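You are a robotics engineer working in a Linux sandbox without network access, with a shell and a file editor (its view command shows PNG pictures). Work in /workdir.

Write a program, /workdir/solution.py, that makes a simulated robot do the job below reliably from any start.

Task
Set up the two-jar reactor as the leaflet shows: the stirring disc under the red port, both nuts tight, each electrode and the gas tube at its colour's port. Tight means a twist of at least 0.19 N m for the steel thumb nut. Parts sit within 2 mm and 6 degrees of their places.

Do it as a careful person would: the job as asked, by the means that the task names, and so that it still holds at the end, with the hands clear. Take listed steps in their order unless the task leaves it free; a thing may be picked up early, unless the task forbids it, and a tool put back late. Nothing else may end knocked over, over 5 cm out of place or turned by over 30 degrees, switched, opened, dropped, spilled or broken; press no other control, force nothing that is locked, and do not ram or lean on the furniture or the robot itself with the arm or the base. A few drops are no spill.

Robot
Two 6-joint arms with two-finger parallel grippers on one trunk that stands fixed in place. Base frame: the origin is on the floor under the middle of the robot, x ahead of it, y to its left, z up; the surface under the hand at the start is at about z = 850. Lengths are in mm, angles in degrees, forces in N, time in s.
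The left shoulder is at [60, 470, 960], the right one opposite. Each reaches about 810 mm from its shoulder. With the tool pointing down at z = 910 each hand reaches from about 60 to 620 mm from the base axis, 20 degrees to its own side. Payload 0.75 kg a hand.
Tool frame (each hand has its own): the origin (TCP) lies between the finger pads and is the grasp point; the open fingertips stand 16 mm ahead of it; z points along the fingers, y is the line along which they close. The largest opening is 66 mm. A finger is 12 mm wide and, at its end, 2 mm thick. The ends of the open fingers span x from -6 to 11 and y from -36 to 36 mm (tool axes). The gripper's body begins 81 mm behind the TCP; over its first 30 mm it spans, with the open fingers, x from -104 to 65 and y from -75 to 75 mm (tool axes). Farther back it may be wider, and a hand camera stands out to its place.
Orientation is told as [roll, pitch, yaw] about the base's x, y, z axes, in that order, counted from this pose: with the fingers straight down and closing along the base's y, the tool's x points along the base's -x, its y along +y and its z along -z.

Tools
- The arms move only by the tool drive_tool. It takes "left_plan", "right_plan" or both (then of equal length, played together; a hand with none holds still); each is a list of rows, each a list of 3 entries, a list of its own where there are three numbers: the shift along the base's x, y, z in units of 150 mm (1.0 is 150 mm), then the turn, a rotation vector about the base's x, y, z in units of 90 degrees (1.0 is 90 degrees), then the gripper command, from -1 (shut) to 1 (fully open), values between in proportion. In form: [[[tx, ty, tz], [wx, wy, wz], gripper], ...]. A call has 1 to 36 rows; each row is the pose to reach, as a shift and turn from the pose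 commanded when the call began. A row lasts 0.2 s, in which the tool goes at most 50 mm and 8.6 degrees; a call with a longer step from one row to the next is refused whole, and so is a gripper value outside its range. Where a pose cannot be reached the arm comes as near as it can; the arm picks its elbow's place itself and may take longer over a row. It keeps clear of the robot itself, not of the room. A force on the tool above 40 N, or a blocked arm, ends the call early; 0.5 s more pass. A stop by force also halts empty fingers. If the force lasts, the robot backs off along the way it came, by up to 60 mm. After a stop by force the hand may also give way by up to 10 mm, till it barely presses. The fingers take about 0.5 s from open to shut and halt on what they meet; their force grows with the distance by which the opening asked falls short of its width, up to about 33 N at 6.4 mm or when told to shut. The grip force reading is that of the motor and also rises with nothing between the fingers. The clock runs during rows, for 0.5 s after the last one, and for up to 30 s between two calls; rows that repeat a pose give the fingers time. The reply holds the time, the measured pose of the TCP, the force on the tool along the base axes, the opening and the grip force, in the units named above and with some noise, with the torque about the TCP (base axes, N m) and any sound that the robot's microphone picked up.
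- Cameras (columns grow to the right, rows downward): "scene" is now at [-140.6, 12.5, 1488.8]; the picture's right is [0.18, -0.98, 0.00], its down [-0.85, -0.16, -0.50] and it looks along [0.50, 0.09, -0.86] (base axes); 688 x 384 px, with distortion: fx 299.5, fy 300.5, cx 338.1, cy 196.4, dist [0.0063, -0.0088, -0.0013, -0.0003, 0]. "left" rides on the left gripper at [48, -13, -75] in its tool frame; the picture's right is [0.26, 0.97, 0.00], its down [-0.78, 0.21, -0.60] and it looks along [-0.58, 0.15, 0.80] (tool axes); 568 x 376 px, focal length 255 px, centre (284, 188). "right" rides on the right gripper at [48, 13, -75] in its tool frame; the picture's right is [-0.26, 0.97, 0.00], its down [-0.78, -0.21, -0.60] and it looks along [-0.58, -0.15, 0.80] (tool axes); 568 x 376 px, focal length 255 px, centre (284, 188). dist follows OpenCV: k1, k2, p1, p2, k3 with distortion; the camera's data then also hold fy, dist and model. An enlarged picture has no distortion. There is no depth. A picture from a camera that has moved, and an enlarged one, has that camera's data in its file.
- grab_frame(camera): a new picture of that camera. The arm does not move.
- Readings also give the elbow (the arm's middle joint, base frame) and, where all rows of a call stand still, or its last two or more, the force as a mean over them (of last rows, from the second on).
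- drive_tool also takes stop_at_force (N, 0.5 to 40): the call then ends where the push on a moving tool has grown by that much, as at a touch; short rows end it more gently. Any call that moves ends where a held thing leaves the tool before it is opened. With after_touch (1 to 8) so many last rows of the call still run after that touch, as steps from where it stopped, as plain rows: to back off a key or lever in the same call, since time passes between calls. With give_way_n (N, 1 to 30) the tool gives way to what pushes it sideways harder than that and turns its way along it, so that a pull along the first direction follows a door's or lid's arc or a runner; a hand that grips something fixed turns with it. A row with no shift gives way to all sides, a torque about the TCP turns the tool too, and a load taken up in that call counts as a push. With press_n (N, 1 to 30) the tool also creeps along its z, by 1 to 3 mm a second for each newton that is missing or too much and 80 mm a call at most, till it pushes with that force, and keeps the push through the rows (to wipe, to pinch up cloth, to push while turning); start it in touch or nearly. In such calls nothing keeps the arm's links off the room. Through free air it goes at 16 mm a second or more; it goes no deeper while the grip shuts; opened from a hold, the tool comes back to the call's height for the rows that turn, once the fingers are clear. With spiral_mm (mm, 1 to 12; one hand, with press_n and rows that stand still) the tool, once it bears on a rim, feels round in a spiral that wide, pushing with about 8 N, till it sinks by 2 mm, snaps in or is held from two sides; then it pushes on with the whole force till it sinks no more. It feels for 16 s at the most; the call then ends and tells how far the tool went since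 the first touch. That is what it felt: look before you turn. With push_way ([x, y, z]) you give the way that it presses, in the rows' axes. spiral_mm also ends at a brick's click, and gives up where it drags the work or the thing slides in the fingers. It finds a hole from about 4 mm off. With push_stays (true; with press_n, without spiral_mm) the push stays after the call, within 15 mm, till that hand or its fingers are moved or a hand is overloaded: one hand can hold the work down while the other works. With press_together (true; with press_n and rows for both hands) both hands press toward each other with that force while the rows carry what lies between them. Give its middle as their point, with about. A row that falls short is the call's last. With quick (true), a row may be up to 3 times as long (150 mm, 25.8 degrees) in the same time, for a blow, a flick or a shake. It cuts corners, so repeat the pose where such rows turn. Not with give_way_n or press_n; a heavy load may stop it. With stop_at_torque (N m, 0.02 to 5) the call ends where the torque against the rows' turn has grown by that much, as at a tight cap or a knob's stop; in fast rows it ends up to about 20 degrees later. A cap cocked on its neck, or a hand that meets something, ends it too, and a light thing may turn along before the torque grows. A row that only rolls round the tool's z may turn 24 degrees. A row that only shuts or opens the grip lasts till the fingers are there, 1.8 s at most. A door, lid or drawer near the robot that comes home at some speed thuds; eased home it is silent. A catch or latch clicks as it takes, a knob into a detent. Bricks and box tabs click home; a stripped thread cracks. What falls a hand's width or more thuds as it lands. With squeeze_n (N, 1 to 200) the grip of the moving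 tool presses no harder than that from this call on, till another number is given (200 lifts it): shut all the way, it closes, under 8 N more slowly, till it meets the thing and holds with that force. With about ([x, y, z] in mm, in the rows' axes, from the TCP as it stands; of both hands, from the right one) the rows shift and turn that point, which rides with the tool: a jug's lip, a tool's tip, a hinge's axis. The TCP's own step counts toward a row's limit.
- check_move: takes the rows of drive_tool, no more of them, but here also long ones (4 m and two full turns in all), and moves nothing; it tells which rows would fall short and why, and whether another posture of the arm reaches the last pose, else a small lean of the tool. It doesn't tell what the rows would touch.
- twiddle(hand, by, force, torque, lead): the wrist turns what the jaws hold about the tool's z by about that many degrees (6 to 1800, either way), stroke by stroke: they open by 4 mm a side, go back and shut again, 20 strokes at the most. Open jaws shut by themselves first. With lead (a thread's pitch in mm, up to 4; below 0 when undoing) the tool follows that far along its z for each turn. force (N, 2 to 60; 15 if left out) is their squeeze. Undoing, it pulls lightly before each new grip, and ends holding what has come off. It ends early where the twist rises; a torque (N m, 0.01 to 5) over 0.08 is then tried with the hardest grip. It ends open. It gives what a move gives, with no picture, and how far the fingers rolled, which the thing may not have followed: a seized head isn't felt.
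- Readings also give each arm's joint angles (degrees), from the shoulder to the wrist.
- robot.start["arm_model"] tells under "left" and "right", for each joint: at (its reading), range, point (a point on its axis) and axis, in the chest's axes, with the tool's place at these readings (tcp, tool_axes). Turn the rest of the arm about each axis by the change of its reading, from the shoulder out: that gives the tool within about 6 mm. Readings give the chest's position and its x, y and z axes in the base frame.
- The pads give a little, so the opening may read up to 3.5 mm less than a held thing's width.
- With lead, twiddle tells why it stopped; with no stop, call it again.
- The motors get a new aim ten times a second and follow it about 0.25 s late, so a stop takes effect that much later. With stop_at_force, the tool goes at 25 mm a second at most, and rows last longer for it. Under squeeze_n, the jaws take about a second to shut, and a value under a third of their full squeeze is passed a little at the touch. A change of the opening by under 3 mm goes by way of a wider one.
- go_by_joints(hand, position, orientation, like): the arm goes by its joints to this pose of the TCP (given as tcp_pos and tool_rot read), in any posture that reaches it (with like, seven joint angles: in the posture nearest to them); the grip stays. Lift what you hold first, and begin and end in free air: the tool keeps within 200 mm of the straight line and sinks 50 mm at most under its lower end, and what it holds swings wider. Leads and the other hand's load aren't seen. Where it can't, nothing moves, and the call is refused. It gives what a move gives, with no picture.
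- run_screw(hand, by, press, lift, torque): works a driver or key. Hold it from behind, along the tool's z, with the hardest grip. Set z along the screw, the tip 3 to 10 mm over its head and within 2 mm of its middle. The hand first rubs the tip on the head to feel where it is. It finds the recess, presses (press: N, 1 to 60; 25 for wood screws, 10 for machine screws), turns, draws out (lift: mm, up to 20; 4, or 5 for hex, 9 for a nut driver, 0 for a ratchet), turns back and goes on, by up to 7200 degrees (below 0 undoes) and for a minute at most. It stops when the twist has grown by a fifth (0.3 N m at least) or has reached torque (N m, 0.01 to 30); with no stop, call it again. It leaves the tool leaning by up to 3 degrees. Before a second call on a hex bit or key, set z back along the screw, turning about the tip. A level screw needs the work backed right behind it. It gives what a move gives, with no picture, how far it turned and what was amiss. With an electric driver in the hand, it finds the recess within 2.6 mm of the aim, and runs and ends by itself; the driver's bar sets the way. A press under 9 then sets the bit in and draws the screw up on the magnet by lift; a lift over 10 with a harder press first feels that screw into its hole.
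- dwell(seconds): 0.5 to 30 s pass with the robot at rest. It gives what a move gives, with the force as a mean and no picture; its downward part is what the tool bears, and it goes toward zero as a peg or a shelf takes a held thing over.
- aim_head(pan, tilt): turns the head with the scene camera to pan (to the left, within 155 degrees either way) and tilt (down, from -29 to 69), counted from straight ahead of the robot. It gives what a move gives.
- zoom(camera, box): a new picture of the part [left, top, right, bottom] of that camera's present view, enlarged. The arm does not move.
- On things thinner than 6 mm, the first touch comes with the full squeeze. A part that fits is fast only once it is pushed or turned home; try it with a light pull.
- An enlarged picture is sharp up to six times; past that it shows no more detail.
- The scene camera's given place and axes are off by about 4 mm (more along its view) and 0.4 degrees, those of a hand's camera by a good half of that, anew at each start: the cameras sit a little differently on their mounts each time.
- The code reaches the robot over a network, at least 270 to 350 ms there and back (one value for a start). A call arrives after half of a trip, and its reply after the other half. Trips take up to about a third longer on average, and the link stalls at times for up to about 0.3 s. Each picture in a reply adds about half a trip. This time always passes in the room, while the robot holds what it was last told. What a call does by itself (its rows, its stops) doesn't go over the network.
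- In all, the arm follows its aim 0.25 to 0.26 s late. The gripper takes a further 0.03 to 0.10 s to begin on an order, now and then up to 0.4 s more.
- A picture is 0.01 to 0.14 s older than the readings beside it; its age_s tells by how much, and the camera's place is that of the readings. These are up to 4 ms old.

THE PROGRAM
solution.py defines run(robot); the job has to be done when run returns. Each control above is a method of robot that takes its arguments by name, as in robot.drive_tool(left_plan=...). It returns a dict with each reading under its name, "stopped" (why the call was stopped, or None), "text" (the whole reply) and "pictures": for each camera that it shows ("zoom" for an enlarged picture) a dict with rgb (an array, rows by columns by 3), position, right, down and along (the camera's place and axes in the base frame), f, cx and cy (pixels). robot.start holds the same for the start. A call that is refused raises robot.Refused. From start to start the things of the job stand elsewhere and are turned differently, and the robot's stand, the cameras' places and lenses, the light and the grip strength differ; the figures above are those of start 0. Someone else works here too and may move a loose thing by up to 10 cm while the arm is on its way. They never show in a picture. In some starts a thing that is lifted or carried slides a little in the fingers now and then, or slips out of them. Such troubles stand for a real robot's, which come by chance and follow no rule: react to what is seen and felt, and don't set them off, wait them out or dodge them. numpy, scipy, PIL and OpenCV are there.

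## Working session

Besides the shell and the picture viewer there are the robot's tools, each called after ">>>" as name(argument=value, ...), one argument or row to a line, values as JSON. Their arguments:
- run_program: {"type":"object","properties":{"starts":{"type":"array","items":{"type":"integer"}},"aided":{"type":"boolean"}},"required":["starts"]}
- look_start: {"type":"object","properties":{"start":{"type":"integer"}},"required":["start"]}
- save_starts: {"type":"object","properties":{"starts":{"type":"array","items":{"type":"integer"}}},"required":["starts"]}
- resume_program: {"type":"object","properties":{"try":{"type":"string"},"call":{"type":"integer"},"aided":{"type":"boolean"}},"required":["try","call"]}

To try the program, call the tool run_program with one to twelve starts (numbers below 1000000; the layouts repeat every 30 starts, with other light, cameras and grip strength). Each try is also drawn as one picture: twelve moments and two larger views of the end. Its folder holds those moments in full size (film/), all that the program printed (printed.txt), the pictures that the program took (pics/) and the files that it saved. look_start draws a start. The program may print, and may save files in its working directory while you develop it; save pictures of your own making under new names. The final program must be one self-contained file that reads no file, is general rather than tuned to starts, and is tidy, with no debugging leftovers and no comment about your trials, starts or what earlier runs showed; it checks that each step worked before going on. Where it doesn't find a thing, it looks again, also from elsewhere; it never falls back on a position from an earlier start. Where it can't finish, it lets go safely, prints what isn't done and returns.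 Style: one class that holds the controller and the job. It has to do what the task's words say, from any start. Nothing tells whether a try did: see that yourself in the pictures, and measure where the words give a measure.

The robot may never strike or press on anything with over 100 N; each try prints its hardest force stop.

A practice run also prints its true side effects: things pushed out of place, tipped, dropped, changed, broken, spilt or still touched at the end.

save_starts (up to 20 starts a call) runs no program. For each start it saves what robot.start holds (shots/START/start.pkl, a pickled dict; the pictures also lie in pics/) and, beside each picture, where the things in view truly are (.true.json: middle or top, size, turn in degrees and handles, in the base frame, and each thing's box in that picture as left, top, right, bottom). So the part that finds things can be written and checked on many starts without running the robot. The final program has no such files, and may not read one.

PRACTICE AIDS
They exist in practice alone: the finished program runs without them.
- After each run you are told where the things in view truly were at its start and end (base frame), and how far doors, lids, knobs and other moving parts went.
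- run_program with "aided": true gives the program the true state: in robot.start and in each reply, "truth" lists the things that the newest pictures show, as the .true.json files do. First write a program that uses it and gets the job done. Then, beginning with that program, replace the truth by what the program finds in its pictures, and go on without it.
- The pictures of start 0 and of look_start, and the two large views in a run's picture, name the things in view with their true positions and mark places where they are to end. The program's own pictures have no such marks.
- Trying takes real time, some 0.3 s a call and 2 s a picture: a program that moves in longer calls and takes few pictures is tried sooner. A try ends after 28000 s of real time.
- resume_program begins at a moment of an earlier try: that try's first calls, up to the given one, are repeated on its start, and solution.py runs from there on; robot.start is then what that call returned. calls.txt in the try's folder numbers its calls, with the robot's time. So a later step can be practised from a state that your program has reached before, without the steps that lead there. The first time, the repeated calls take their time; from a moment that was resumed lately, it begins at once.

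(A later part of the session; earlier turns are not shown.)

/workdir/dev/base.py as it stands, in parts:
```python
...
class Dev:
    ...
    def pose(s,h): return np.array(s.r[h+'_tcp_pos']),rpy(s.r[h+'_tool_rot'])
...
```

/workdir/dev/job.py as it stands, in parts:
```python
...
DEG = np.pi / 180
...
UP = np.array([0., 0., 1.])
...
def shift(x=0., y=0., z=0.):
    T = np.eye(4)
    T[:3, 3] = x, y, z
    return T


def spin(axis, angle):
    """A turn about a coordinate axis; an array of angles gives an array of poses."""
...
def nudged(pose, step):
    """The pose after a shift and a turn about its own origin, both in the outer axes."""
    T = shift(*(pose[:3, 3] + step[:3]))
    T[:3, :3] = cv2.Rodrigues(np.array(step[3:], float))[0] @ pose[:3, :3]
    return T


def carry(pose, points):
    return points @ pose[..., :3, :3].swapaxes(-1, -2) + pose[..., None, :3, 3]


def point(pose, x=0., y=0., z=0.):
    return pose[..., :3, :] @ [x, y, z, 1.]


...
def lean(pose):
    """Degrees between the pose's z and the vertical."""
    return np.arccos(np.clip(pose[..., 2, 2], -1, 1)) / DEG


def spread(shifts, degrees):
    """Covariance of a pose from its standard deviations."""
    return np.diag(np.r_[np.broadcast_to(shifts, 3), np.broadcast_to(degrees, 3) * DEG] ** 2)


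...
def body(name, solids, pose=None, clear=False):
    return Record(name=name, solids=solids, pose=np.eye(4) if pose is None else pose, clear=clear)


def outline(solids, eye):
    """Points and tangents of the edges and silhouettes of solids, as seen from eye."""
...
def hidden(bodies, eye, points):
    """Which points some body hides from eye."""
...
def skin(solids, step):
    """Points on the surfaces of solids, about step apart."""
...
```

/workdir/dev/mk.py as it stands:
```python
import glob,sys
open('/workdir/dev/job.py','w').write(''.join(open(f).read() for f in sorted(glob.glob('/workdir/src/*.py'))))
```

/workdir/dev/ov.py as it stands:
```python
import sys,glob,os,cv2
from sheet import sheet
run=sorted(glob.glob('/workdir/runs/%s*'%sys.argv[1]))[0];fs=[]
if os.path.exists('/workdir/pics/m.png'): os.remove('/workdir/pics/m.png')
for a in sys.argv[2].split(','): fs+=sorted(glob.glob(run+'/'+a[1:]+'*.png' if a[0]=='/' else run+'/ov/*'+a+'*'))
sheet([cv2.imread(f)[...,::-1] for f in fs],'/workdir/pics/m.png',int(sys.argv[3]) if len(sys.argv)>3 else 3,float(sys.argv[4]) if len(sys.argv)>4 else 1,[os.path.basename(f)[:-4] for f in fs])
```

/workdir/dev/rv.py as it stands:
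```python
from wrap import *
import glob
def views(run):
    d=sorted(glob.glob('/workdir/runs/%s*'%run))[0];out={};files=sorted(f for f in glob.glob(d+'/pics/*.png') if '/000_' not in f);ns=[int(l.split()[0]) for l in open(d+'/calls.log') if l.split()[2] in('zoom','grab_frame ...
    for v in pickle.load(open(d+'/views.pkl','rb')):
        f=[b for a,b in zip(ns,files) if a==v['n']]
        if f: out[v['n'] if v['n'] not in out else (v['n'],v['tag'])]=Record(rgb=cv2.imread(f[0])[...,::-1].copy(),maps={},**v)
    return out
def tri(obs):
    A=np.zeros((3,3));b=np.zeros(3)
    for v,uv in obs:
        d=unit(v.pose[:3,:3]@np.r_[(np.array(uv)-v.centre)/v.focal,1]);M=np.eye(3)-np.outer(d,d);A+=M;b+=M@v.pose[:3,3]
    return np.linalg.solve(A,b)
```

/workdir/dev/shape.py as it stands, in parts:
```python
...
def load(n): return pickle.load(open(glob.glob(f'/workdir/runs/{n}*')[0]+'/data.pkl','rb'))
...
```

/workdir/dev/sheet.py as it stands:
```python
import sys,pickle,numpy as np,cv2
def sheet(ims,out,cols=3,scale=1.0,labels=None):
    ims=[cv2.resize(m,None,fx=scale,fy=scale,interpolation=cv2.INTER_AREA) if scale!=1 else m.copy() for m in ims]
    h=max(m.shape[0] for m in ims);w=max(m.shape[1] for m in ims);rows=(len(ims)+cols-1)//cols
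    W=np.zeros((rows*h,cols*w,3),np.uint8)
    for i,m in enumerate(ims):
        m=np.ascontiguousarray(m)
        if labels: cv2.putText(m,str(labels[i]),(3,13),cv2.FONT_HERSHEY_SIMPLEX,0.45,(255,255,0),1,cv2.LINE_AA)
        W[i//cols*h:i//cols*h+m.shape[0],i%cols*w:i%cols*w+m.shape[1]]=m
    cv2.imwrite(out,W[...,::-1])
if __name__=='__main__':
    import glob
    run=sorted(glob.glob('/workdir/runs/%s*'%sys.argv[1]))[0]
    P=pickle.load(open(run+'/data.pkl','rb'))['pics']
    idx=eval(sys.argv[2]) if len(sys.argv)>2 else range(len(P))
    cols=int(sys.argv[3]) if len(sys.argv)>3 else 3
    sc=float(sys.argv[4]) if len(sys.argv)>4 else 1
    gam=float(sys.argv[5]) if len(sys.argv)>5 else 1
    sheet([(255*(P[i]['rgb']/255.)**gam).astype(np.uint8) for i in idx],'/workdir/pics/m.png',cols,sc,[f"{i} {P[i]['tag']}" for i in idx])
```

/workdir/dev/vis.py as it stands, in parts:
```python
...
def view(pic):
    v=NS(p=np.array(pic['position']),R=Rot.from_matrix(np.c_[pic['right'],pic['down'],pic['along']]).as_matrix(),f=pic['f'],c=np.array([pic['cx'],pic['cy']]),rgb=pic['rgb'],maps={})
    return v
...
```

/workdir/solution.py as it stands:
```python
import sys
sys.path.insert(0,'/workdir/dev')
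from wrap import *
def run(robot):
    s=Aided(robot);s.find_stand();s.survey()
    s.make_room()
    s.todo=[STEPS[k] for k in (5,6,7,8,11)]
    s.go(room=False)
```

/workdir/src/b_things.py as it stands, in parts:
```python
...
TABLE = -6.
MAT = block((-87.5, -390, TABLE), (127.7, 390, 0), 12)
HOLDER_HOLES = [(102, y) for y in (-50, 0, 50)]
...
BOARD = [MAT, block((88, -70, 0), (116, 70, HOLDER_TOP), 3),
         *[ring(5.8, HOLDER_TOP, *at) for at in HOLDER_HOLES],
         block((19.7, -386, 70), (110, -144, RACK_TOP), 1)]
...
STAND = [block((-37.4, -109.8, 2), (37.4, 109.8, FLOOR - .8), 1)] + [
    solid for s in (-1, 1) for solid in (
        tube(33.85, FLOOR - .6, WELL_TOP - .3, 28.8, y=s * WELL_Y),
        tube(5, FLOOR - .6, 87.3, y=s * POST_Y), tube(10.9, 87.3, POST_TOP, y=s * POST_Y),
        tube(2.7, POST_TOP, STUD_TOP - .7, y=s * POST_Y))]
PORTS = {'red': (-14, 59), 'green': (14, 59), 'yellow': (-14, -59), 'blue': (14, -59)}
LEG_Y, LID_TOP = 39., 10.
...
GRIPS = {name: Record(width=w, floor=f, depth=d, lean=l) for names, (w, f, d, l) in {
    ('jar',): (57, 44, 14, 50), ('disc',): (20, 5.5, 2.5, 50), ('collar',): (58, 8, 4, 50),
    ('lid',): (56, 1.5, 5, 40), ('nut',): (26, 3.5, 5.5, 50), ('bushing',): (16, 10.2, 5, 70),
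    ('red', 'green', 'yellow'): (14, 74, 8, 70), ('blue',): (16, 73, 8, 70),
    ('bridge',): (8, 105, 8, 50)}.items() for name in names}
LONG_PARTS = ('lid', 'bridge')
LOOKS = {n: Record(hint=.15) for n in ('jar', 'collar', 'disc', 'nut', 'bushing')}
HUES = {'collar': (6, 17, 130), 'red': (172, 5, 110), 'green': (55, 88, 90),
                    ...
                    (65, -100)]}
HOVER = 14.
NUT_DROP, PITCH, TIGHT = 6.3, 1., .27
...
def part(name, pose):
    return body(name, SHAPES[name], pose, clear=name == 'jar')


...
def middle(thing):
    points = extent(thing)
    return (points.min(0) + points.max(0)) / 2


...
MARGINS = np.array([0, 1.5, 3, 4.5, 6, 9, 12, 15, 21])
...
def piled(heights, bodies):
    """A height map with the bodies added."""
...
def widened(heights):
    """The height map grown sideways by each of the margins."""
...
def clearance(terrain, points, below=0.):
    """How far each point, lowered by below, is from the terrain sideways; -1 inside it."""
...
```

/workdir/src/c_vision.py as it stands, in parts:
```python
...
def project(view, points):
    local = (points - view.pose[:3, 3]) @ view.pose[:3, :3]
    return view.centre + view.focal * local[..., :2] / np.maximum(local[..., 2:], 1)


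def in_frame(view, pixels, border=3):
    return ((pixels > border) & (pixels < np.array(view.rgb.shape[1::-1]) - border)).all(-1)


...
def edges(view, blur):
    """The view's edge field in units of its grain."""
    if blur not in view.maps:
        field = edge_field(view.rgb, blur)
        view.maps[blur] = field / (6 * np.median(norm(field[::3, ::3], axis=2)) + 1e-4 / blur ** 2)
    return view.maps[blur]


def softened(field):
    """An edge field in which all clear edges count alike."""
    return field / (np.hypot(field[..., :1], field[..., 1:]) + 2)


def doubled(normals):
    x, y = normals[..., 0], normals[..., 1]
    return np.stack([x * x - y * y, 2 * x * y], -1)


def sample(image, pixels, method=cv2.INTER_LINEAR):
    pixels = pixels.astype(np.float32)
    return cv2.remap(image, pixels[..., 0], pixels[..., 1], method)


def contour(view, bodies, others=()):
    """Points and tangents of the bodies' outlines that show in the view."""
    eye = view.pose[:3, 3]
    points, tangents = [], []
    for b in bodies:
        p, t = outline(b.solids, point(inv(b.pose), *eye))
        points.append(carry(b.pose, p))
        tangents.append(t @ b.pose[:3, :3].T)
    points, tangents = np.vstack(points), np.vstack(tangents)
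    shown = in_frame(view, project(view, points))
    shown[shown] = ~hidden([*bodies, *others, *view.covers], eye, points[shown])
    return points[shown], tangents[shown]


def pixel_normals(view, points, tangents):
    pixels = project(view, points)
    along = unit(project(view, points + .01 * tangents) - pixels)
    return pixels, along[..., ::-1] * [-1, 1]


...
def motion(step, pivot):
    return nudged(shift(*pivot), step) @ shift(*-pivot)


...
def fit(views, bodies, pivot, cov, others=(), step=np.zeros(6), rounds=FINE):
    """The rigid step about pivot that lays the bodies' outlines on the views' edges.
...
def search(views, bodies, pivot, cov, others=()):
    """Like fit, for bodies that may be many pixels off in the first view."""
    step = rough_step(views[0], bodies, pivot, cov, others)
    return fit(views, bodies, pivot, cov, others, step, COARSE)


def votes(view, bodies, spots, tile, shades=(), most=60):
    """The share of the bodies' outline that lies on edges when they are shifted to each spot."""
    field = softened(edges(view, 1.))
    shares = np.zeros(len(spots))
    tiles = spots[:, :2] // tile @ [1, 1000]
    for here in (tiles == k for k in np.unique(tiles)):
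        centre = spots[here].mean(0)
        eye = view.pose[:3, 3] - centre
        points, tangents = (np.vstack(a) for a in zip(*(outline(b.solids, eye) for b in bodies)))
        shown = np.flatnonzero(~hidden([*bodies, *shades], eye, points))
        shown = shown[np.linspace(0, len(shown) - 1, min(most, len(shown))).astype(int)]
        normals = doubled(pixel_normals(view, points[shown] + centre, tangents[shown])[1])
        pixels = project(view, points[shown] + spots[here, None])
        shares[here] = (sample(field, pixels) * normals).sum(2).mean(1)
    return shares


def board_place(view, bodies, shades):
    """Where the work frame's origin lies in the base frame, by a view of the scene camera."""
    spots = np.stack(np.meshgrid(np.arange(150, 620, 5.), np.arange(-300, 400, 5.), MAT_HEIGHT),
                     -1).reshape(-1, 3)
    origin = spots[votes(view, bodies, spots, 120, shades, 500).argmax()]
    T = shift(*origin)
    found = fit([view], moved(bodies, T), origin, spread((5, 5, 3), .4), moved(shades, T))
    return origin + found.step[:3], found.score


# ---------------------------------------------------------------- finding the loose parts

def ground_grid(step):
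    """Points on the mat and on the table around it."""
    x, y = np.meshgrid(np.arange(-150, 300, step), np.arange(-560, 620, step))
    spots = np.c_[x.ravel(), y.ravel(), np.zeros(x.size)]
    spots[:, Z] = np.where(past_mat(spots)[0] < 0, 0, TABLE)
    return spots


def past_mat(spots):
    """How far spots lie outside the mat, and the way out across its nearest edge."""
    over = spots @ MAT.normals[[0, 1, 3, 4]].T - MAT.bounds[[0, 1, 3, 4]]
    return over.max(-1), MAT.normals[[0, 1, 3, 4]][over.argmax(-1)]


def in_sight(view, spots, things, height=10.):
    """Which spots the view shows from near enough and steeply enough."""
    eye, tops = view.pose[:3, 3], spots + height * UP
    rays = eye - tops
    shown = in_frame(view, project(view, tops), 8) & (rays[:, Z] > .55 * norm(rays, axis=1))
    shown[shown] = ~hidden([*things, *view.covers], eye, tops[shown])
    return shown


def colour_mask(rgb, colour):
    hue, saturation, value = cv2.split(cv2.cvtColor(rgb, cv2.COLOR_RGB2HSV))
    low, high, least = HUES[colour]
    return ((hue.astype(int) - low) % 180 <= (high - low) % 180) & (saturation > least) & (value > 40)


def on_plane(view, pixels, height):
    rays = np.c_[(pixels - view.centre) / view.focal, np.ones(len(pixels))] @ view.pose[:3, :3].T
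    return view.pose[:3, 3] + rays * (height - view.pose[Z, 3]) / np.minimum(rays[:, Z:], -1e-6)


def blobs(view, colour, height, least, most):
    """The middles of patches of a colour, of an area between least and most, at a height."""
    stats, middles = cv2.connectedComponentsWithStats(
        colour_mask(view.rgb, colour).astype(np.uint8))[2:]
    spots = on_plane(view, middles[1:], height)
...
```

```bash
cd /workdir; python3 dev/ov.py 017_start15 '/pics/04[79]_zoom,/pics/05?_zoom,/pics/06?_zoom,/pics/07?_zoom' 4 .6; grep -h close runs/017_start{15,2,16}/log.txt | cut -c1-100 | head -40; cat runs/017_start15/solution.py
```

```text
36 75s close_lid [-8.0 -247.0 0.0 0.0 0.0 1.0]
38 79s close_bushing [144.0 -195.0 -6.0 0.0 0.0 0.0]
40 81s close_bushing [170.0 -157.0 -6.0 0.0 0.0 0.0]
42 85s close_nut [95.0 -105.0 0.0 0.0 0.0 0.0]
45 95s close_nut [72.0 118.0 0.0 0.0 0.0 0.0]
47 98s close_jar [70.0 180.0 0.0 0.0 0.0 0.0]
49 100s close_jar [-13.0 199.0 0.0 0.0 0.0 0.0]
51 103s close_bushing [62.0 248.0 0.0 0.0 0.0 0.0]
53 105s close_disc [13.0 277.0 0.0 0.0 0.0 0.0]
55 108s close_collar [83.0 362.0 0.0 0.0 0.0 0.0]
57 110s close_collar [-27.0 467.0 -6.0 0.0 0.0 0.0]
36 77s close_lid [-16.0 -303.0 0.0 0.0 0.0 -179.0]
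38 81s close_bushing [137.0 -235.0 -6.0 0.0 0.0 0.0]
40 85s close_nut [73.0 -98.0 0.0 0.0 0.0 0.0]
42 88s close_bushing [69.0 -29.0 -1.0 0.0 0.0 0.0]
45 98s close_bushing [-76.0 97.0 0.0 0.0 0.0 0.0]
47 101s close_nut [95.0 105.0 0.0 0.0 0.0 0.0]
49 104s close_jar [-28.0 180.0 0.0 0.0 0.0 0.0]
51 107s close_jar [70.0 180.0 0.0 0.0 0.0 0.0]
53 110s close_collar [46.0 292.0 0.0 0.0 0.0 0.0]
55 112s close_collar [-46.0 307.0 0.0 0.0 0.0 0.0]
57 115s close_disc [-2.0 398.0 -1.5 0.0 0.0 0.0]
36 76s close_lid [-35.0 -339.0 0.0 0.0 0.0 0.0]
38 81s close_bushing [156.0 -158.0 -6.0 0.0 0.0 0.0]
40 85s close_nut [66.0 -109.0 0.0 0.0 0.0 0.0]
43 97s close_bushing [102.0 0.0 3.0 0.0 0.0 0.0]
45 100s close_nut [95.0 105.0 0.0 0.0 0.0 0.0]
47 104s close_bushing [-83.0 137.0 0.0 0.0 0.0 0.0]
49 106s close_jar [-28.0 180.0 0.0 0.0 0.0 0.0]
51 109s close_jar [70.0 180.0 0.0 0.0 0.0 0.0]
53 112s close_collar [88.0 331.0 0.0 0.0 0.0 0.0]
55 115s close_disc [14.0 389.0 0.0 0.0 0.0 0.0]
57 117s close_collar [83.0 451.0 -6.0 0.0 0.0 0.0]
import sys
sys.path.insert(0,'/workdir/dev')
from wrap import *
def run(robot):
    s=Aided(robot);s.find_stand()
    for arm in s.arms:
        views=[]
        for x,y in SURVEY[arm.name]:
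            s.loose=[COVER]
            s.travel(arm,s.vantage(arm,np.array([x,y,0.]),200));s.loose=[];views.append(s.look(arm))
            if len(views) in(3,7): s.trace('fingers',s.find_fingers(arm,views[-3:]))
    T=[t for t in s.robot.truth.values() if t['name']=='jar stand'][0];s.org=np.r_[T['centre'][:2],856]
    s.loose=s.true_parts(s.org);s.truths=list(s.robot.truth.values());s.checkpoint()
    for b in sorted([b for b in s.loose if b.name in(*LOOKS,'lid')],key=lambda b:b.pose[1,3]):
        c=middle(b);arm=min(s.arms,key=lambda a:norm(a.base[:2,3]-c[:2]))
        tool=s.vantage(arm,c,120)
        if tool is None: s.trace('no vantage',b.name,c);continue
        s.travel(arm,tool)
        r=max(GRIPS[b.name].width*.5+14,120*(b.name=='lid'))
        s.trace('close_'+b.name,s.picture(arm,c+np.array([[r,r,0],[-r,r,0],[r,-r,0],[-r,-r,0],[0,0,r]])),[b],b.pose)
    print(len([b for b in s.loose if b.name in LOOKS]),'parts')
```

View /workdir/pics/m.png

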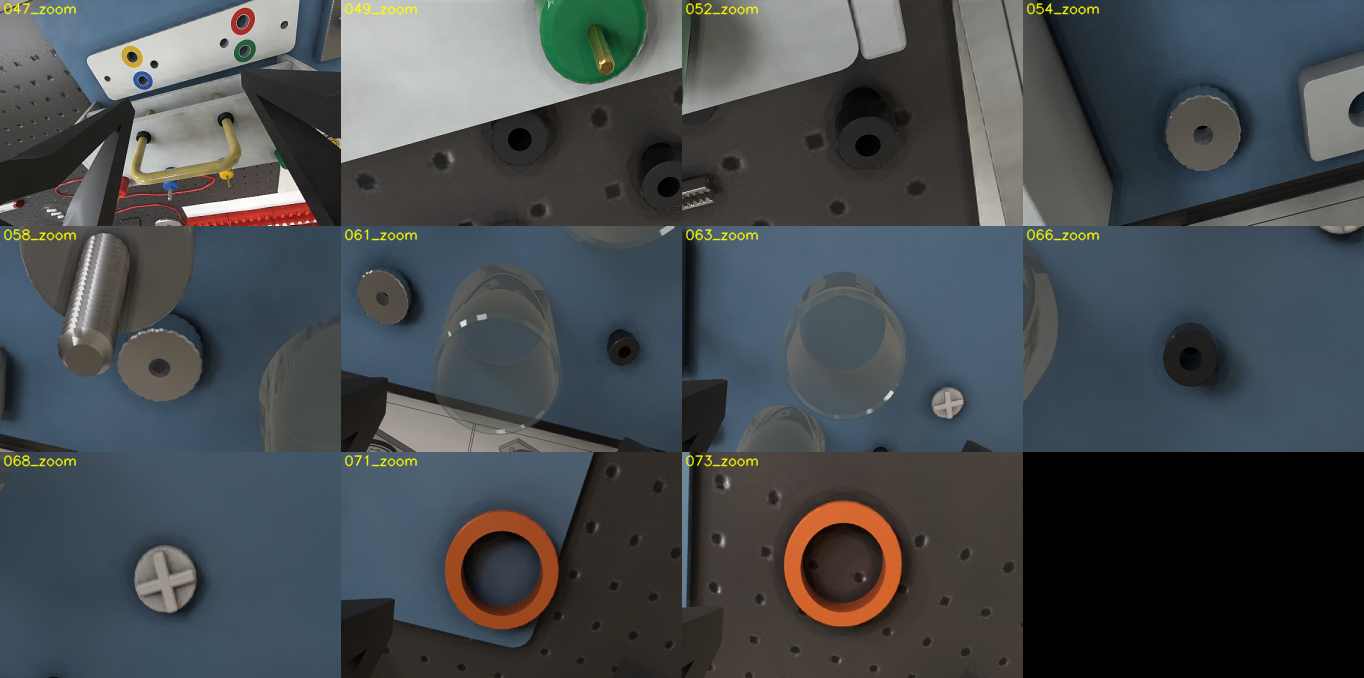

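```bash
cd /workdir/runs; awk '$1>=316 && $1<=400' 020_start1/log.txt | cut -c1-130 | grep -v look | head -60; echo; awk '$1>=380 && $1<=460' 020_start0/log.txt | grep 'turned\|tight\|truth' | cut -c1-150; cd ..; python3 dev/ov.py 020_start1 '319_held,321_host,334_stall,343_stall' 2 1
```

```text
316 588s grip [0.2 0.3 0.5 -0.2 0.1 0.2] 12.60
317 591s checkpoint
319 598s held sc 0.76 n 107 [-0.1 -0.2 -0.1 -1.4 0.7 0.0]
321 598s host sc 0.79 n 414 [0.1 0.1 0.1 -0.0 -0.0 -0.1]
325 607s down [0.3 -0.9 82.8 -0.1 0.1 -0.1] 7.03 [-0.6 -2.8 -1.8]
326 608s down [1.1 -0.4 80.0 0.0 0.0 -0.2] 0 [2.2 3.3 0.6]
327 610s down [0.4 -0.2 76.6 -0.1 -0.1 0.2] 0 [2.0 4.6 1.1]
328 611s down [0.6 0.3 74.9 -0.0 -0.1 0.2] 0 [1.9 3.5 1.2]
329 612s down [1.3 0.6 72.6 0.0 -0.2 -0.2] 0 [3.9 5.9 4.1]
330 613s down [1.4 0.7 72.6 0.2 -0.5 -0.4] 2.20 [4.4 5.7 3.9]
331 614s down [0.5 0.1 72.6 0.4 -0.5 0.0] 4.39 [4.2 5.5 4.8]
332 615s down [0.4 0.1 72.6 0.7 -0.6 0.0] 6.63 [3.9 4.6 6.3]
334 616s stall
337 620s down [1.4 0.6 79.7 0.1 -0.1 -0.1] 0 [0.2 0.9 1.4]
338 621s down [0.1 0.5 72.9 -0.3 0.1 -0.0] 0 [1.4 2.7 2.1]
339 622s down [0.9 1.6 72.7 0.1 -0.2 -0.1] 2.04 [3.1 5.4 6.0]
340 623s down [0.5 1.0 72.8 0.3 -0.5 0.2] 4.30 [3.2 3.2 6.2]
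341 624s down [-0.1 0.3 72.8 0.2 -0.5 0.4] 6.51 [3.3 4.7 6.8]
343 625s stall
346 629s down [-1.9 3.2 77.9 -0.1 0.3 0.0] 1.28 [3.7 6.2 1.0]
347 630s down [-0.7 0.3 72.4 -0.2 0.5 0.0] 0 [4.7 6.1 1.3]
348 631s down [-0.5 0.4 72.4 0.1 0.4 0.0] 2.23 [3.6 7.0 2.4]
349 632s down [-0.5 0.1 72.5 0.3 0.3 0.1] 4.47 [3.2 6.2 1.9]
350 633s down [0.0 0.1 72.4 0.3 0.2 -0.0] 6.67 [3.5 4.9 1.5]
352 634s stall
355 638s down [-0.9 -2.5 80.1 -0.1 -0.2 -0.1] 2.14 [-2.7 -4.0 -0.8]
356 639s down [0.3 -0.9 78.4 0.0 -0.2 -0.2] 0 [-2.7 -4.4 -1.0]
357 640s down [0.8 0.0 77.8 0.1 -0.3 -0.2] 1.61 [-2.1 -2.9 -1.2]
358 641s down [0.9 1.1 78.7 0.3 -0.6 0.2] 4.78 [-0.7 -0.4 -0.1]
359 642s down [0.8 1.2 74.5 0.2 -0.5 0.2] 0 [1.4 1.6 0.7]
360 643s down [1.6 2.6 72.7 0.9 -0.4 -0.3] 0 [2.2 4.0 7.2]
361 644s down [0.4 0.3 72.4 0.9 -0.4 0.0] 1.95 [3.8 5.6 7.0]
362 645s down [0.6 0.5 72.4 1.1 -0.5 0.0] 4.08 [2.0 3.7 7.8]
363 646s down [0.2 0.5 72.5 1.4 -0.6 -0.1] 6.40 [2.7 4.0 7.9]
365 647s stall
368 651s down [-0.3 3.5 81.0 -0.2 -0.1 0.2] 3.89 [1.9 4.2 0.9]
369 652s down [-0.4 1.7 72.4 -0.4 0.2 0.2] 0 [5.1 6.8 2.3]
370 654s down [-0.7 1.0 72.3 -0.2 0.1 0.1] 2.12 [4.6 7.1 3.6]
371 654s down [-0.7 0.8 72.2 0.1 0.1 0.1] 4.25 [4.4 6.6 2.8]
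372 656s down [-0.5 0.9 72.2 0.2 0.2 -0.2] 6.44 [3.3 4.6 3.8]
374 657s stall
378 661s down [-0.6 -2.1 72.7 -0.4 0.3 -0.3] 2.48 [-0.5 -0.2 -0.8]
379 662s down [-1.2 0.6 75.5 0.2 0.3 0.2] 7.52 [-1.1 -1.2 -1.2]
380 663s down [-1.1 1.6 77.9 0.5 0.1 0.1] 12.03 [-2.8 -3.4 -1.5]
381 664s down [-0.2 1.1 75.7 0.4 -0.0 0.2] 0 [1.3 2.9 2.0]
382 666s down [0.0 1.3 71.9 0.6 0.0 0.2] 0 [3.4 6.4 4.3]
383 667s down [-0.1 1.3 71.8 0.9 0.1 0.0] 2.13 [3.1 4.7 4.5]
384 668s down [-0.1 0.9 71.9 1.1 -0.1 -0.2] 4.42 [2.9 5.8 4.7]
385 669s down [0.1 0.5 71.8 1.2 -0.2 -0.3] 6.54 [3.9 5.8 4.6]
387 670s stall
391 675s down [-0.2 1.0 80.6 0.2 -0.1 -0.1] 2.58 [3.8 4.4 1.0]
392 676s down [0.4 0.7 77.9 0.2 -0.1 -0.1] 0 [4.4 5.1 1.2]
393 677s down [0.8 0.7 75.0 0.2 -0.1 -0.1] 0 [3.6 5.3 0.5]
394 678s down [0.7 -0.4 67.5 -0.2 -0.1 0.3] 0 [3.3 6.6 0.8]
395 680s down [1.7 -0.9 63.2 0.3 -0.3 0.3] 7.69 [3.8 4.7 3.3]
396 682s down [2.3 -0.5 63.1 1.3 -1.1 -0.6] 19.52 [2.3 3.2 6.0]
398 683s stall

387 671s turned 279.76 3.06 [-3.1 0.7 4.7 -2.5 -0.6 -139.3] 0.04 [0.7 2.9 -8.7] None
395 688s turned 278.96 2.28 [-3.1 2.5 -0.3 -1.6 0.0 -139.3] 0.05 [1.8 6.0 0.1] None
402 700s truth [('nut', '[-5.0 -99.0 111.0]', 0), ('nut', '[4.0 97.0 109.0]', 0)]
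404 707s turned 278.89 1.51 [-2.8 4.9 0.2 -1.3 0.5 -139.1] 0.08 [3.7 8.2 -0.6] None
413 725s turned 231.74 0.86 [-1.7 3.8 4.2 -0.3 0.2 -91.9] 0.01 [-0.9 2.7 1.4] stopped in row 16 (right hand): the held thing left the tool; the comman
421 737s tight -28.17 -26.92 0.05 None
422 738s tight -26.23 -24.92 0.04 None
423 740s tight -24.26 -22.92 0.06 None
424 741s tight -22.48 -20.92 0.04 None
425 743s tight -20.45 -18.92 0.02 None
426 744s tight -18.38 -16.92 0.03 None
427 746s tight -16.53 -14.92 0.02 None
428 747s tight -14.07 -12.92 0.05 None
429 749s tight -12.11 -10.92 0.06 None
430 750s tight -10.42 -8.92 0.05 None
431 752s tight -8.45 -6.92 0.05 None
432 753s tight -6.12 -4.92 0.04 None
433 754s tight -4.32 -2.92 0.07 None
434 756s tight -2.16 -0.92 0.04 None
435 757s tight -0.57 1.08 0.03 None
436 759s tight 1.31 3.08 0.03 None
437 760s tight 3.55 5.08 0.02 None
438 762s tight 5.84 7.08 0.01 None
439 763s tight 7.73 9.08 0.02 None
440 765s tight 9.84 11.08 0.05 None
441 766s tight 11.85 13.08 0.06 None
442 768s tight 13.45 15.08 0.02 None
443 769s tight 15.44 17.08 0.04 None
444 771s tight 17.64 19.08 0.05 None
445 772s tight 19.85 21.08 0.05 None
446 774s tight 22.12 23.08 -0.03 None
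447 775s tight 23.91 25.08 0.02 None
448 776s tight 25.81 27.08 0.03 None
449 778s tight 27.65 29.08 0.04 None
450 779s tight 29.83 31.08 0.02 None
453 782s truth [('lid', '[3.0 -3.0 97.0]', 0), ('nut', '[3.0 -101.0 110.0]', 0), ('nut', '[4.0 95.0 109.0]', 0)]
455 784s truth [('nut', '[3.0 -101.0 110.0]', 0), ('nut', '[4.0 95.0 109.0]', 0)]
```

View /workdir/pics/m.png

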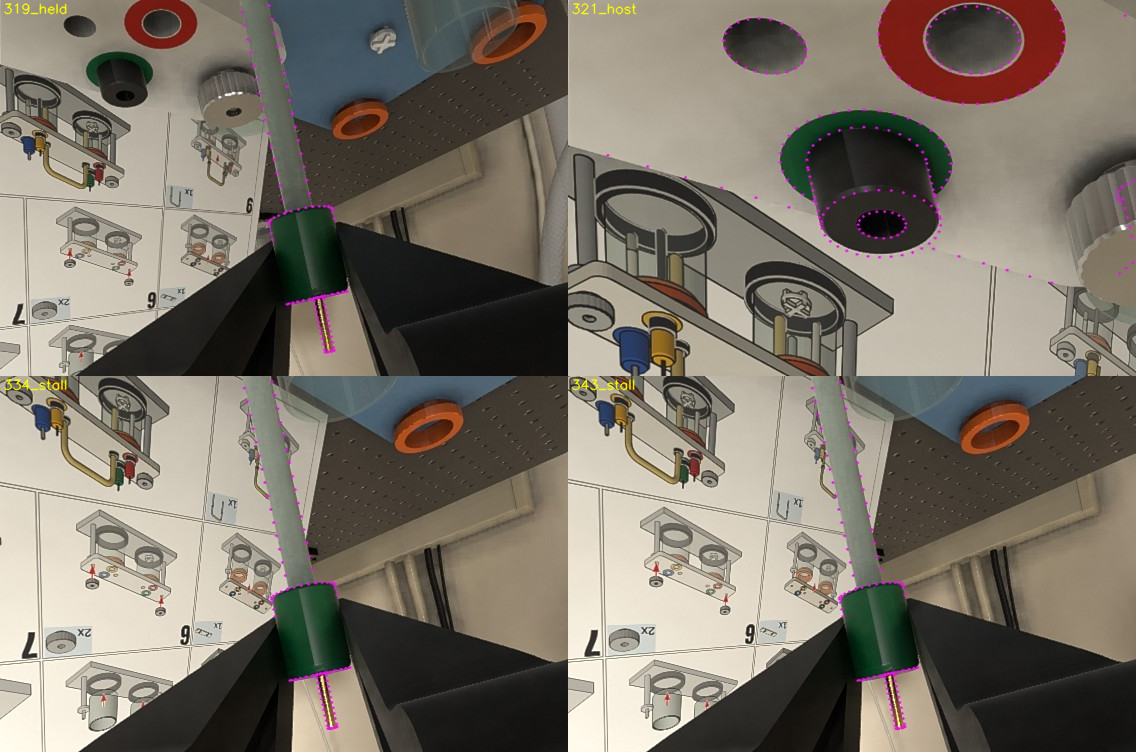

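```bash
cd /workdir; python3 -c "
import cv2
a=cv2.imread('runs/020_start5/film.png');print(a.shape)
h=a.shape[0]
b=cv2.imread('runs/020_start0/film.png')
import numpy as np
cv2.imwrite('pics/m.png',np.vstack([a[int(h*.58):],b[int(h*.58):]]))"; grep -n -i "place" start0/pics/000_scene.json | head; python3 -c "
import json;d=json.load(open('/workdir/shots/0/pics/000_scene.true.json'));print({k:(v if k!='things' else v[:2]) for k,v in d.items()})"
```

```text
(1000, 1280, 3)
{'time_s': 0.0, 'things': [{'name': 'cell jar', 'centre': [257.0, 287.0, 891.0], 'size': [57.0, 57.0, 70.0], 'yaw': -3.0, 'tilt': 0, 'foot_top_z': [856.0, 926.0], 'box': [243, 144, 272, 179]}, {'name': 'sealing collar', 'centre': [342.0, 473.0, 857.0], 'size': [58.0, 58.0, 15.0], 'yaw': 102.0, 'tilt': 0, 'foot_top_z': [850.0, 865.0], 'box': [194, 125, 217, 143]}]}
```

View /workdir/pics/m.png

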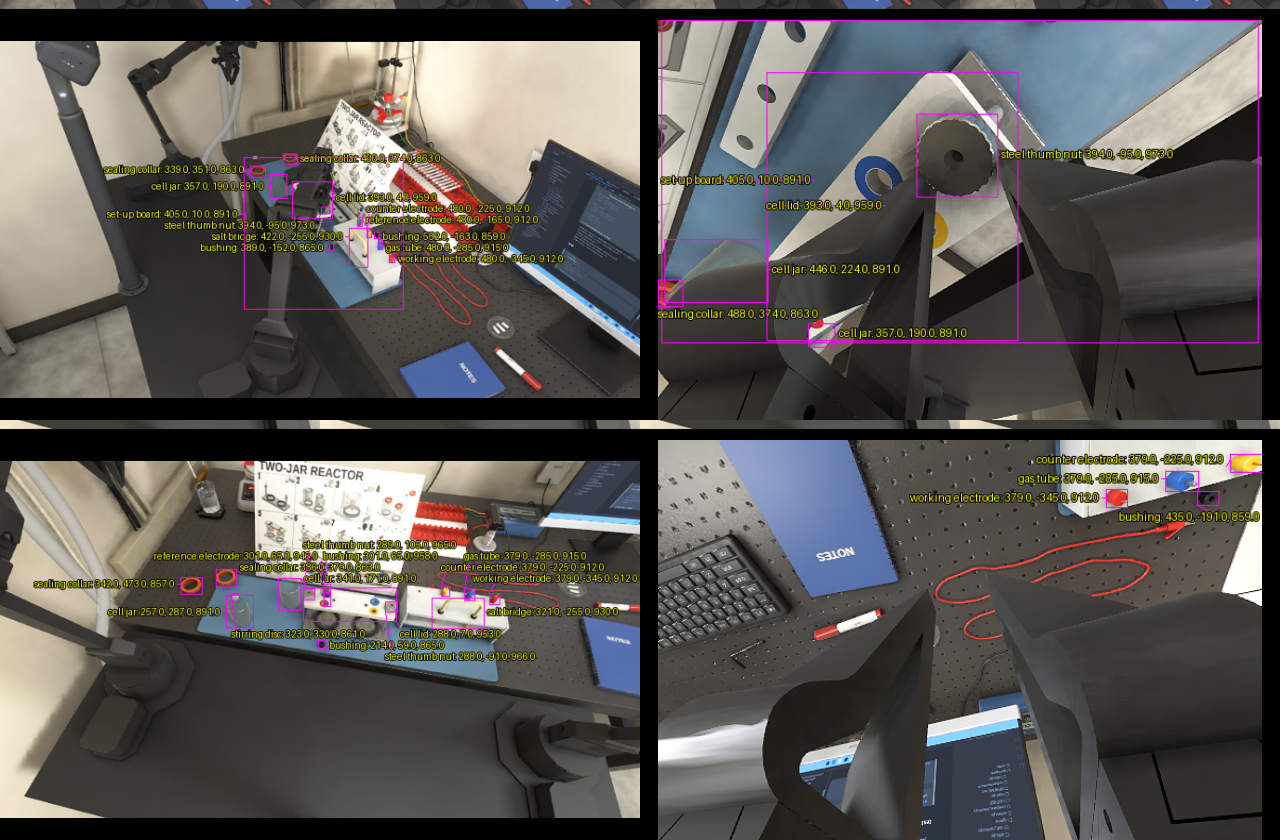

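```bash
cd /workdir; cp -r src src_bak1; python3 - <<'E'
import re
p='src/c_vision.py';s=open(p).read()
old=s[s.index("def contour(view"):s.index("def pixel_normals")]
new='''def posed_outline(bodies, eye):
    points, tangents = [], []
    for b in bodies:
        p, t = outline(b.solids, point(inv(b.pose), *eye))
        points.append(carry(b.pose, p))
        tangents.append(t @ b.pose[:3, :3].T)
    return np.vstack(points), np.vstack(tangents)


def contour(view, bodies, others=()):
    """Points and tangents of the bodies' outlines that show in the view."""
    eye = view.pose[:3, 3]
    points, tangents = posed_outline(bodies, eye)
    shown = in_frame(view, project(view, points))
    shown[shown] = ~hidden([*bodies, *others, *view.covers], eye, points[shown])
    return points[shown], tangents[shown]


'''
s=s.replace(old,new)
old=s[s.index("def votes(view"):s.index("def board_place")]
new='''def votes(view, bodies, spots, tile, shades=(), most=60):
    """The share of the bodies' outline that lies on edges when they are shifted to each spot."""
    if 'soft' not in view.maps:
        view.maps['soft'] = softened(edges(view, 1.))
    shares = np.zeros(len(spots))
    tiles = spots[:, :2] // tile @ [1, 1000]
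    for here in (tiles == k for k in np.unique(tiles)):
        centre = spots[here].mean(0)
        eye = view.pose[:3, 3] - centre
        points, tangents = posed_outline(bodies, eye)
        shown = np.flatnonzero(~hidden([*bodies, *shades], eye, points))
        shown = shown[np.linspace(0, len(shown) - 1, min(most, len(shown))).astype(int)]
        normals = doubled(pixel_normals(view, points[shown] + centre, tangents[shown])[1])
        pixels = project(view, points[shown] + spots[here, None])
        shares[here] = np.einsum('ijk,jk->i', sample(view.maps['soft'], pixels), normals) / len(shown)
    return shares


'''
s=s.replace(old,new)
s=s[:s.index("# ---------------------------------------------------------------- finding the loose parts")]
s+='''# ---------------------------------------------------------------- finding the loose parts

def grid(xs, ys, step, height=0.):
    x, y = np.meshgrid(np.arange(*xs, step), np.arange(*ys, step))
    return np.c_[x.ravel(), y.ravel(), np.full(x.size, height)]


def past_mat(spots):
    """How far spots lie outside the mat, and the way out across its nearest edge."""
    over = spots @ MAT.normals[[0, 1, 3, 4]].T - MAT.bounds[[0, 1, 3, 4]]
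    return over.max(-1), MAT.normals[[0, 1, 3, 4]][over.argmax(-1)]


def free_ground(terrain, step, room):
    """Spots on the mat and on the table around it with that much room about them."""
    spots = grid((-110, 300), (-520, 600), step)
    spots[:, Z] = np.where(past_mat(spots)[0] < 0, 0, TABLE)
    return spots[clearance(terrain, spots * [1, 1, 0] + 2 * UP) >= min(room, MARGINS[-1])]


def in_sight(view, points, things):
    """Which points the view shows from near enough and steeply enough."""
    eye = view.pose[:3, 3]
    distance = norm(eye - points, axis=1)
    shown = (in_frame(view, project(view, points), 8) & (distance < 420)
             & (eye[Z] - points[:, Z] > .55 * distance))
    shown[shown] = ~hidden([*things, *view.covers], eye, points[shown])
    return shown


def colour_mask(rgb, colour):
    hue, saturation, value = cv2.split(cv2.cvtColor(rgb, cv2.COLOR_RGB2HSV))
    low, high, least = HUES[colour]
    return ((hue.astype(int) - low) % 180 <= (high - low) % 180) & (saturation > least) & (value > 40)


def near_colour(view, points, colour, reach):
    """Which points show within reach pixels of a patch of that colour."""
    mask = cv2.morphologyEx(colour_mask(view.rgb, colour).astype(np.uint8), cv2.MORPH_OPEN,
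                            np.ones((2, 2), np.uint8))
    u, v = project(view, points).round().astype(int).T
    return cv2.dilate(mask, np.ones((2 * reach + 1,) * 2, np.uint8))[v, u] > 0


def resting_poses(name, fallen):
    """The ways in which a part may stand or lie with its mark over the origin."""
    look = LOOKS[name]
    headings = spin(Z, np.arange(0, 360, 20 if name in ('jar', 'bushing') else 4) * DEG)
    if fallen:
        return headings @ shift(z=look.lying) @ spin(Y, np.pi / 2) @ shift(*-look.mark)
    return headings @ shift(*-look.mark[:2]) if name == 'lid' else np.eye(4)[None]


def hints(view, name, spots, poses, things):
    """The places and poses at which the view may show a part, the likeliest first."""
    look = LOOKS[name]
    marks = spots + point(poses[0], *look.mark)
    likely = in_sight(view, marks, [])
    if look.colour:
        likely[likely] = near_colour(view, marks[likely], look.colour, look.reach)
    likely[likely] = in_sight(view, marks[likely], things)
    spots = spots[likely]
    shares = np.array([votes(view, [part(name, pose)], spots, 80) for pose in poses])
    best = shares.max(0)
    order = np.argsort(-best)[:(best > look.hint).sum()]
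    found = []
    while len(order):
        k = order[0]
        found.append(part(name, shift(*spots[k]) @ poses[shares[:, k].argmax()]))
        found[-1].share = best[k]
        order = order[norm(spots[order] - spots[k], axis=1) > .7 * GRIPS[name].width]
    return found


def leanings(thing):
    """The thing as it is given and, if it is at the mat's edge, as it might lean there."""
    foot = skin(thing.solids[:1], 8)[:, X].max()
    spot = thing.pose[:3, 3]
    over, outward = past_mat(spot)
    if thing.name not in ('jar', 'collar', 'disc') or not -8 < over < foot + 3:
        return [thing]
    over = np.clip(over, 0, foot)
    slope = -TABLE / (foot + over)
    tipped = np.r_[0, 0, -slope * over, slope * np.cross(UP, outward)]
    flat = shift(*spot[:2])
    return [part(thing.name, pose) for pose in (flat, shift(z=TABLE) @ flat, nudged(flat, tipped))]


def matched(view, thing, others, doubt):
    """The thing where it best fits a close view, no farther off than about doubt, and the fit."""
    options = []
    for guess in leanings(thing):
        centre = middle(guess)
        tipped = 2 < lean(guess.pose) < 45
        cov = spread((doubt, doubt, 1 if tipped else .6), (3, 3, 2) if tipped else (.6, .6, 5))
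        found = search([view], [guess], centre, cov, others)
        options.append((part(thing.name, motion(found.step, centre) @ guess.pose), found))
    return max(options, key=lambda option: option[1].score)
'''
open(p,'w').write(s)
p='src/b_things.py';s=open(p).read()
old=s[s.index("LOOKS = {"):s.index("HOVER = 14.")]
new='''

def looks(mark, hint, match, colour=None, reach=2, lying=None):
    """How a part is found: a point on it that has to show, within reach pixels of what colour,
    the shares of its outline that have to lie on edges from afar and from near, and how high
    that point is when the part lies on its side.
    """
    return Record(mark=np.array(mark, float), hint=hint, match=match, colour=colour, reach=reach,
                  lying=lying)


LOOKS = {
    'lid': looks((*PORTS['red'], LID_TOP), .3, .6, 'red', 6),
    **{colour: looks((0, 0, 84), .15, .4, colour, lying=7) for colour in PORTS},
    'bridge': looks((0, 0, 113), .2, .4, 'bridge', lying=5),
    'collar': looks((0, 0, 15), .3, .5, 'collar', 25),
    'jar': looks((0, 0, 35), .2, .3, lying=28.5),
    'disc': looks((0, 0, 7), .45, .5),
    'nut': looks((0, 0, 13), .4, .5),
    'bushing': looks((0, 0, 12), .25, .45, lying=8),
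}
HUES = {'collar': (4, 17, 130), 'red': (170, 6, 110), 'green': (55, 90, 90),
        'yellow': (16, 32, 130), 'blue': (104, 122, 130), 'bridge': (16, 34, 50)}
RACKED = {'red': 5, 'green': 5, 'yellow': 5, 'blue': 7, 'bridge': 15}
'''
s=s.replace(old,new)
open(p,'w').write(s)
E
python3 dev/mk.py; cat > dev/t_hint.py <<'E'
from rv import *
import sys
for run in sys.argv[1:]:
    V=views(run);d=pickle.load(open(glob.glob('/workdir/runs/%s/ck3[48].pkl'%run)[0],'rb'));L=d['loose']
    fixed=[body('board',BOARD),body('stand',STAND),*d['shades']]
    t=time.process_time()
    for i,n in enumerate(LOOKS):
        before=[b for b in L if b.name in list(LOOKS)[:i]]
        terr=widened(piled(d['ground'],[fixed[1]]+before))
        spots=grid((25,108),(-380,-146),2.,RACKED[n]) if n in RACKED else free_ground(terr,2.,0 if n=='lid' else GRIPS[n].width*.3)
        if n=='bushing': spots=np.r_[spots,[(*h,3) for h in HOLDER_HOLES]]
        T=[[] for b in L];F=[]
        for k,v in V.items():
            if isinstance(k,tuple) or k>34: continue
            for h in hints(v,n,spots,resting_poses(n,False),fixed+before):
                m=[i for i,b in enumerate(L) if b.name==n and norm(b.pose[:2,3]-h.pose[:2,3])<8]
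                if m: T[m[0]].append(int(h.share*100))
                else:
                    o=[b.name[:3] for b in L if norm(b.pose[:2,3]-h.pose[:2,3])<20];F.append((int(h.share*100),k,*h.pose[:2,3].astype(int).tolist(),*o))
        print(run[4:],n,[sorted(r)[::-1][:4] for b,r in zip(L,T) if b.name==n],'false',len(F),*sorted(F)[::-1][:3])
    print(time.process_time()-t)
E
cd dev; python3 t_hint.py 017_start15 017_start2 017_start16 017_start8
```

```text
start15 lid [[86, 80, 79, 45]] false 2 (31, 32, 317, -383) (30, 26, 190, -510)
start15 red [[37, 29, 29]] false 0
start15 green [[31, 29]] false 2 (19, 34, 87, -162, 'gre') (15, 24, 83, -176, 'gre')
start15 yellow [[45, 42, 21]] false 1 (18, 24, 83, -232, 'yel')
start15 blue [[45, 38, 30, 21]] false 0
start15 bridge [[45, 40, 22, 20]] false 2 (24, 26, 69, -358) (21, 24, 41, -272, 'bri')
start15 collar [[95], [97, 95, 90]] false 0
start15 jar [[43, 42, 42], [43, 42, 26]] false 45 (32, 11, 30, 364) (31, 28, 292, -352) (31, 17, 50, 322)
start15 disc [[87, 66, 63, 62]] false 16 (81, 17, 64, 250, 'bus') (73, 9, 64, 250, 'bus') (65, 22, 170, -152, 'bus')
start15 nut [[81, 71], [71, 71, 70]] false 6 (58, 17, 64, 250, 'bus') (53, 11, -22, 462, 'col') (51, 34, 144, -144)
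start15 bushing [[59, 47, 46], [89, 81, 77, 44], [28]] false 40 (43, 11, -20, 458, 'col') (38, 13, 64, 264, 'bus') (37, 11, -40, 472, 'col')
60.933316747
start2 lid [[81, 48]] false 2 (33, 26, 193, -486) (31, 28, 258, -450)
start2 red [[32]] false 1 (25, 26, 103, -350, 'red')
start2 green [[29]] false 1 (29, 24, 107, -176, 'gre')
start2 yellow [[32]] false 3 (41, 24, 107, -240, 'yel') (32, 34, 97, -246, 'yel') (21, 24, 91, -242, 'yel')
start2 blue [[28, 27]] false 1 (35, 34, 99, -314, 'blu')
start2 bridge [[]] false 4 (32, 24, 45, -270, 'bri') (29, 26, 75, -356) (21, 24, 59, -278)
start2 collar [[97, 89, 62], [96, 82, 82, 58]] false 2 (40, 11, 44, 306, 'col') (32, 26, 182, -346)
start2 jar [[36, 35, 26, 22], [53, 36, 29]] false 51 (36, 34, 274, -190) (32, 24, 104, -106) (30, 11, 44, 362)
start2 disc [[86, 72, 72]] false 17 (71, 34, 172, -322) (69, 22, 78, -44, 'bus') (64, 9, -74, 98, 'bus')
start2 nut [[77, 74, 74, 68], [79, 75, 71]] false 3 (74, 22, 84, -116) (44, 9, -72, 100, 'bus') (41, 19, 66, -26, 'bus')
start2 bushing [[33], [77], []] false 36 (47, 34, 60, -32, 'bus') (38, 22, 76, -46, 'bus') (37, 9, -8, 382, 'dis')
66.74116452300001
start16 lid [[91, 81]] false 3 (33, 28, 249, -455) (32, 28, 247, -456) (31, 26, 187, -510)
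start16 red [[38, 25]] false 3 (21, 24, 83, -338) (16, 34, 101, -282, 'blu') (15, 26, 107, -380)
start16 green [[31, 20]] false 0
start16 yellow [[38, 27]] false 2 (21, 24, 85, -238, 'yel') (20, 24, 79, -230, 'yel')
start16 blue [[36, 17]] false 1 (15, 34, 81, -274)
start16 bridge [[35, 21, 20]] false 0
start16 collar [[87], [95, 94, 82]] false 3 (97, 13, 92, 444, 'col') (94, 13, 96, 324, 'col') (94, 11, 90, 446, 'col')
start16 jar [[39, 37, 25, 20], [50, 43, 38]] false 32 (31, 24, 174, -382) (31, 17, 68, 394) (30, 28, 298, -350)
start16 disc [[91, 87, 86]] false 21 (89, 13, 24, 382, 'dis') (61, 22, 100, 116, 'nut') (60, 9, 96, 104, 'nut')
start16 nut [[80, 76, 72, 69], [75, 62, 41]] false 5 (56, 13, 90, 448, 'col') (54, 11, 86, 446, 'col') (42, 17, 82, 452, 'col')
start16 bushing [[52, 49, 48, 42], [53, 52, 49], [50, 49]] false 38 (37, 9, 48, 66) (35, 13, 88, 454, 'col') (33, 34, 148, -140, 'bus')
64.502602801
start8 lid [[94]] false 2 (31, 28, 254, -450) (30, 28, 255, -463)
start8 red [[26]] false 1 (30, 28, 93, -364, 'red')
start8 green [[24, 22]] false 1 (15, 24, 79, -176, 'gre')
start8 yellow [[31]] false 1 (20, 24, 83, -238, 'yel')
start8 blue [[38, 28, 23, 18]] false 0
start8 bridge [[37, 35, 20]] false 2 (25, 22, 37, -188) (20, 26, 71, -362)
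start8 collar [[96, 81], [59]] false 3 (83, 11, 140, 358, 'col') (39, 15, 140, 362, 'col') (32, 9, -24, 428, 'col')
start8 jar [[47, 41, 24], [47, 45, 43]] false 45 (38, 11, 82, 366) (33, 34, 256, -260) (33, 32, 242, -292)
start8 disc [[94, 92, 90]] false 22 (84, 7, 64, 48, 'bus') (65, 19, 64, 50, 'bus') (64, 17, -10, 450, 'col')
start8 nut [[80, 78, 73, 68], [79, 75, 66, 66]] false 8 (56, 11, -26, 448, 'col') (51, 17, -22, 442, 'col') (47, 34, 236, -264)
start8 bushing [[80, 80, 74, 38], [60], [40]] false 53 (45, 11, -30, 452, 'col') (44, 19, 102, 50) (42, 11, -14, 436, 'col')
59.775238977000015
```

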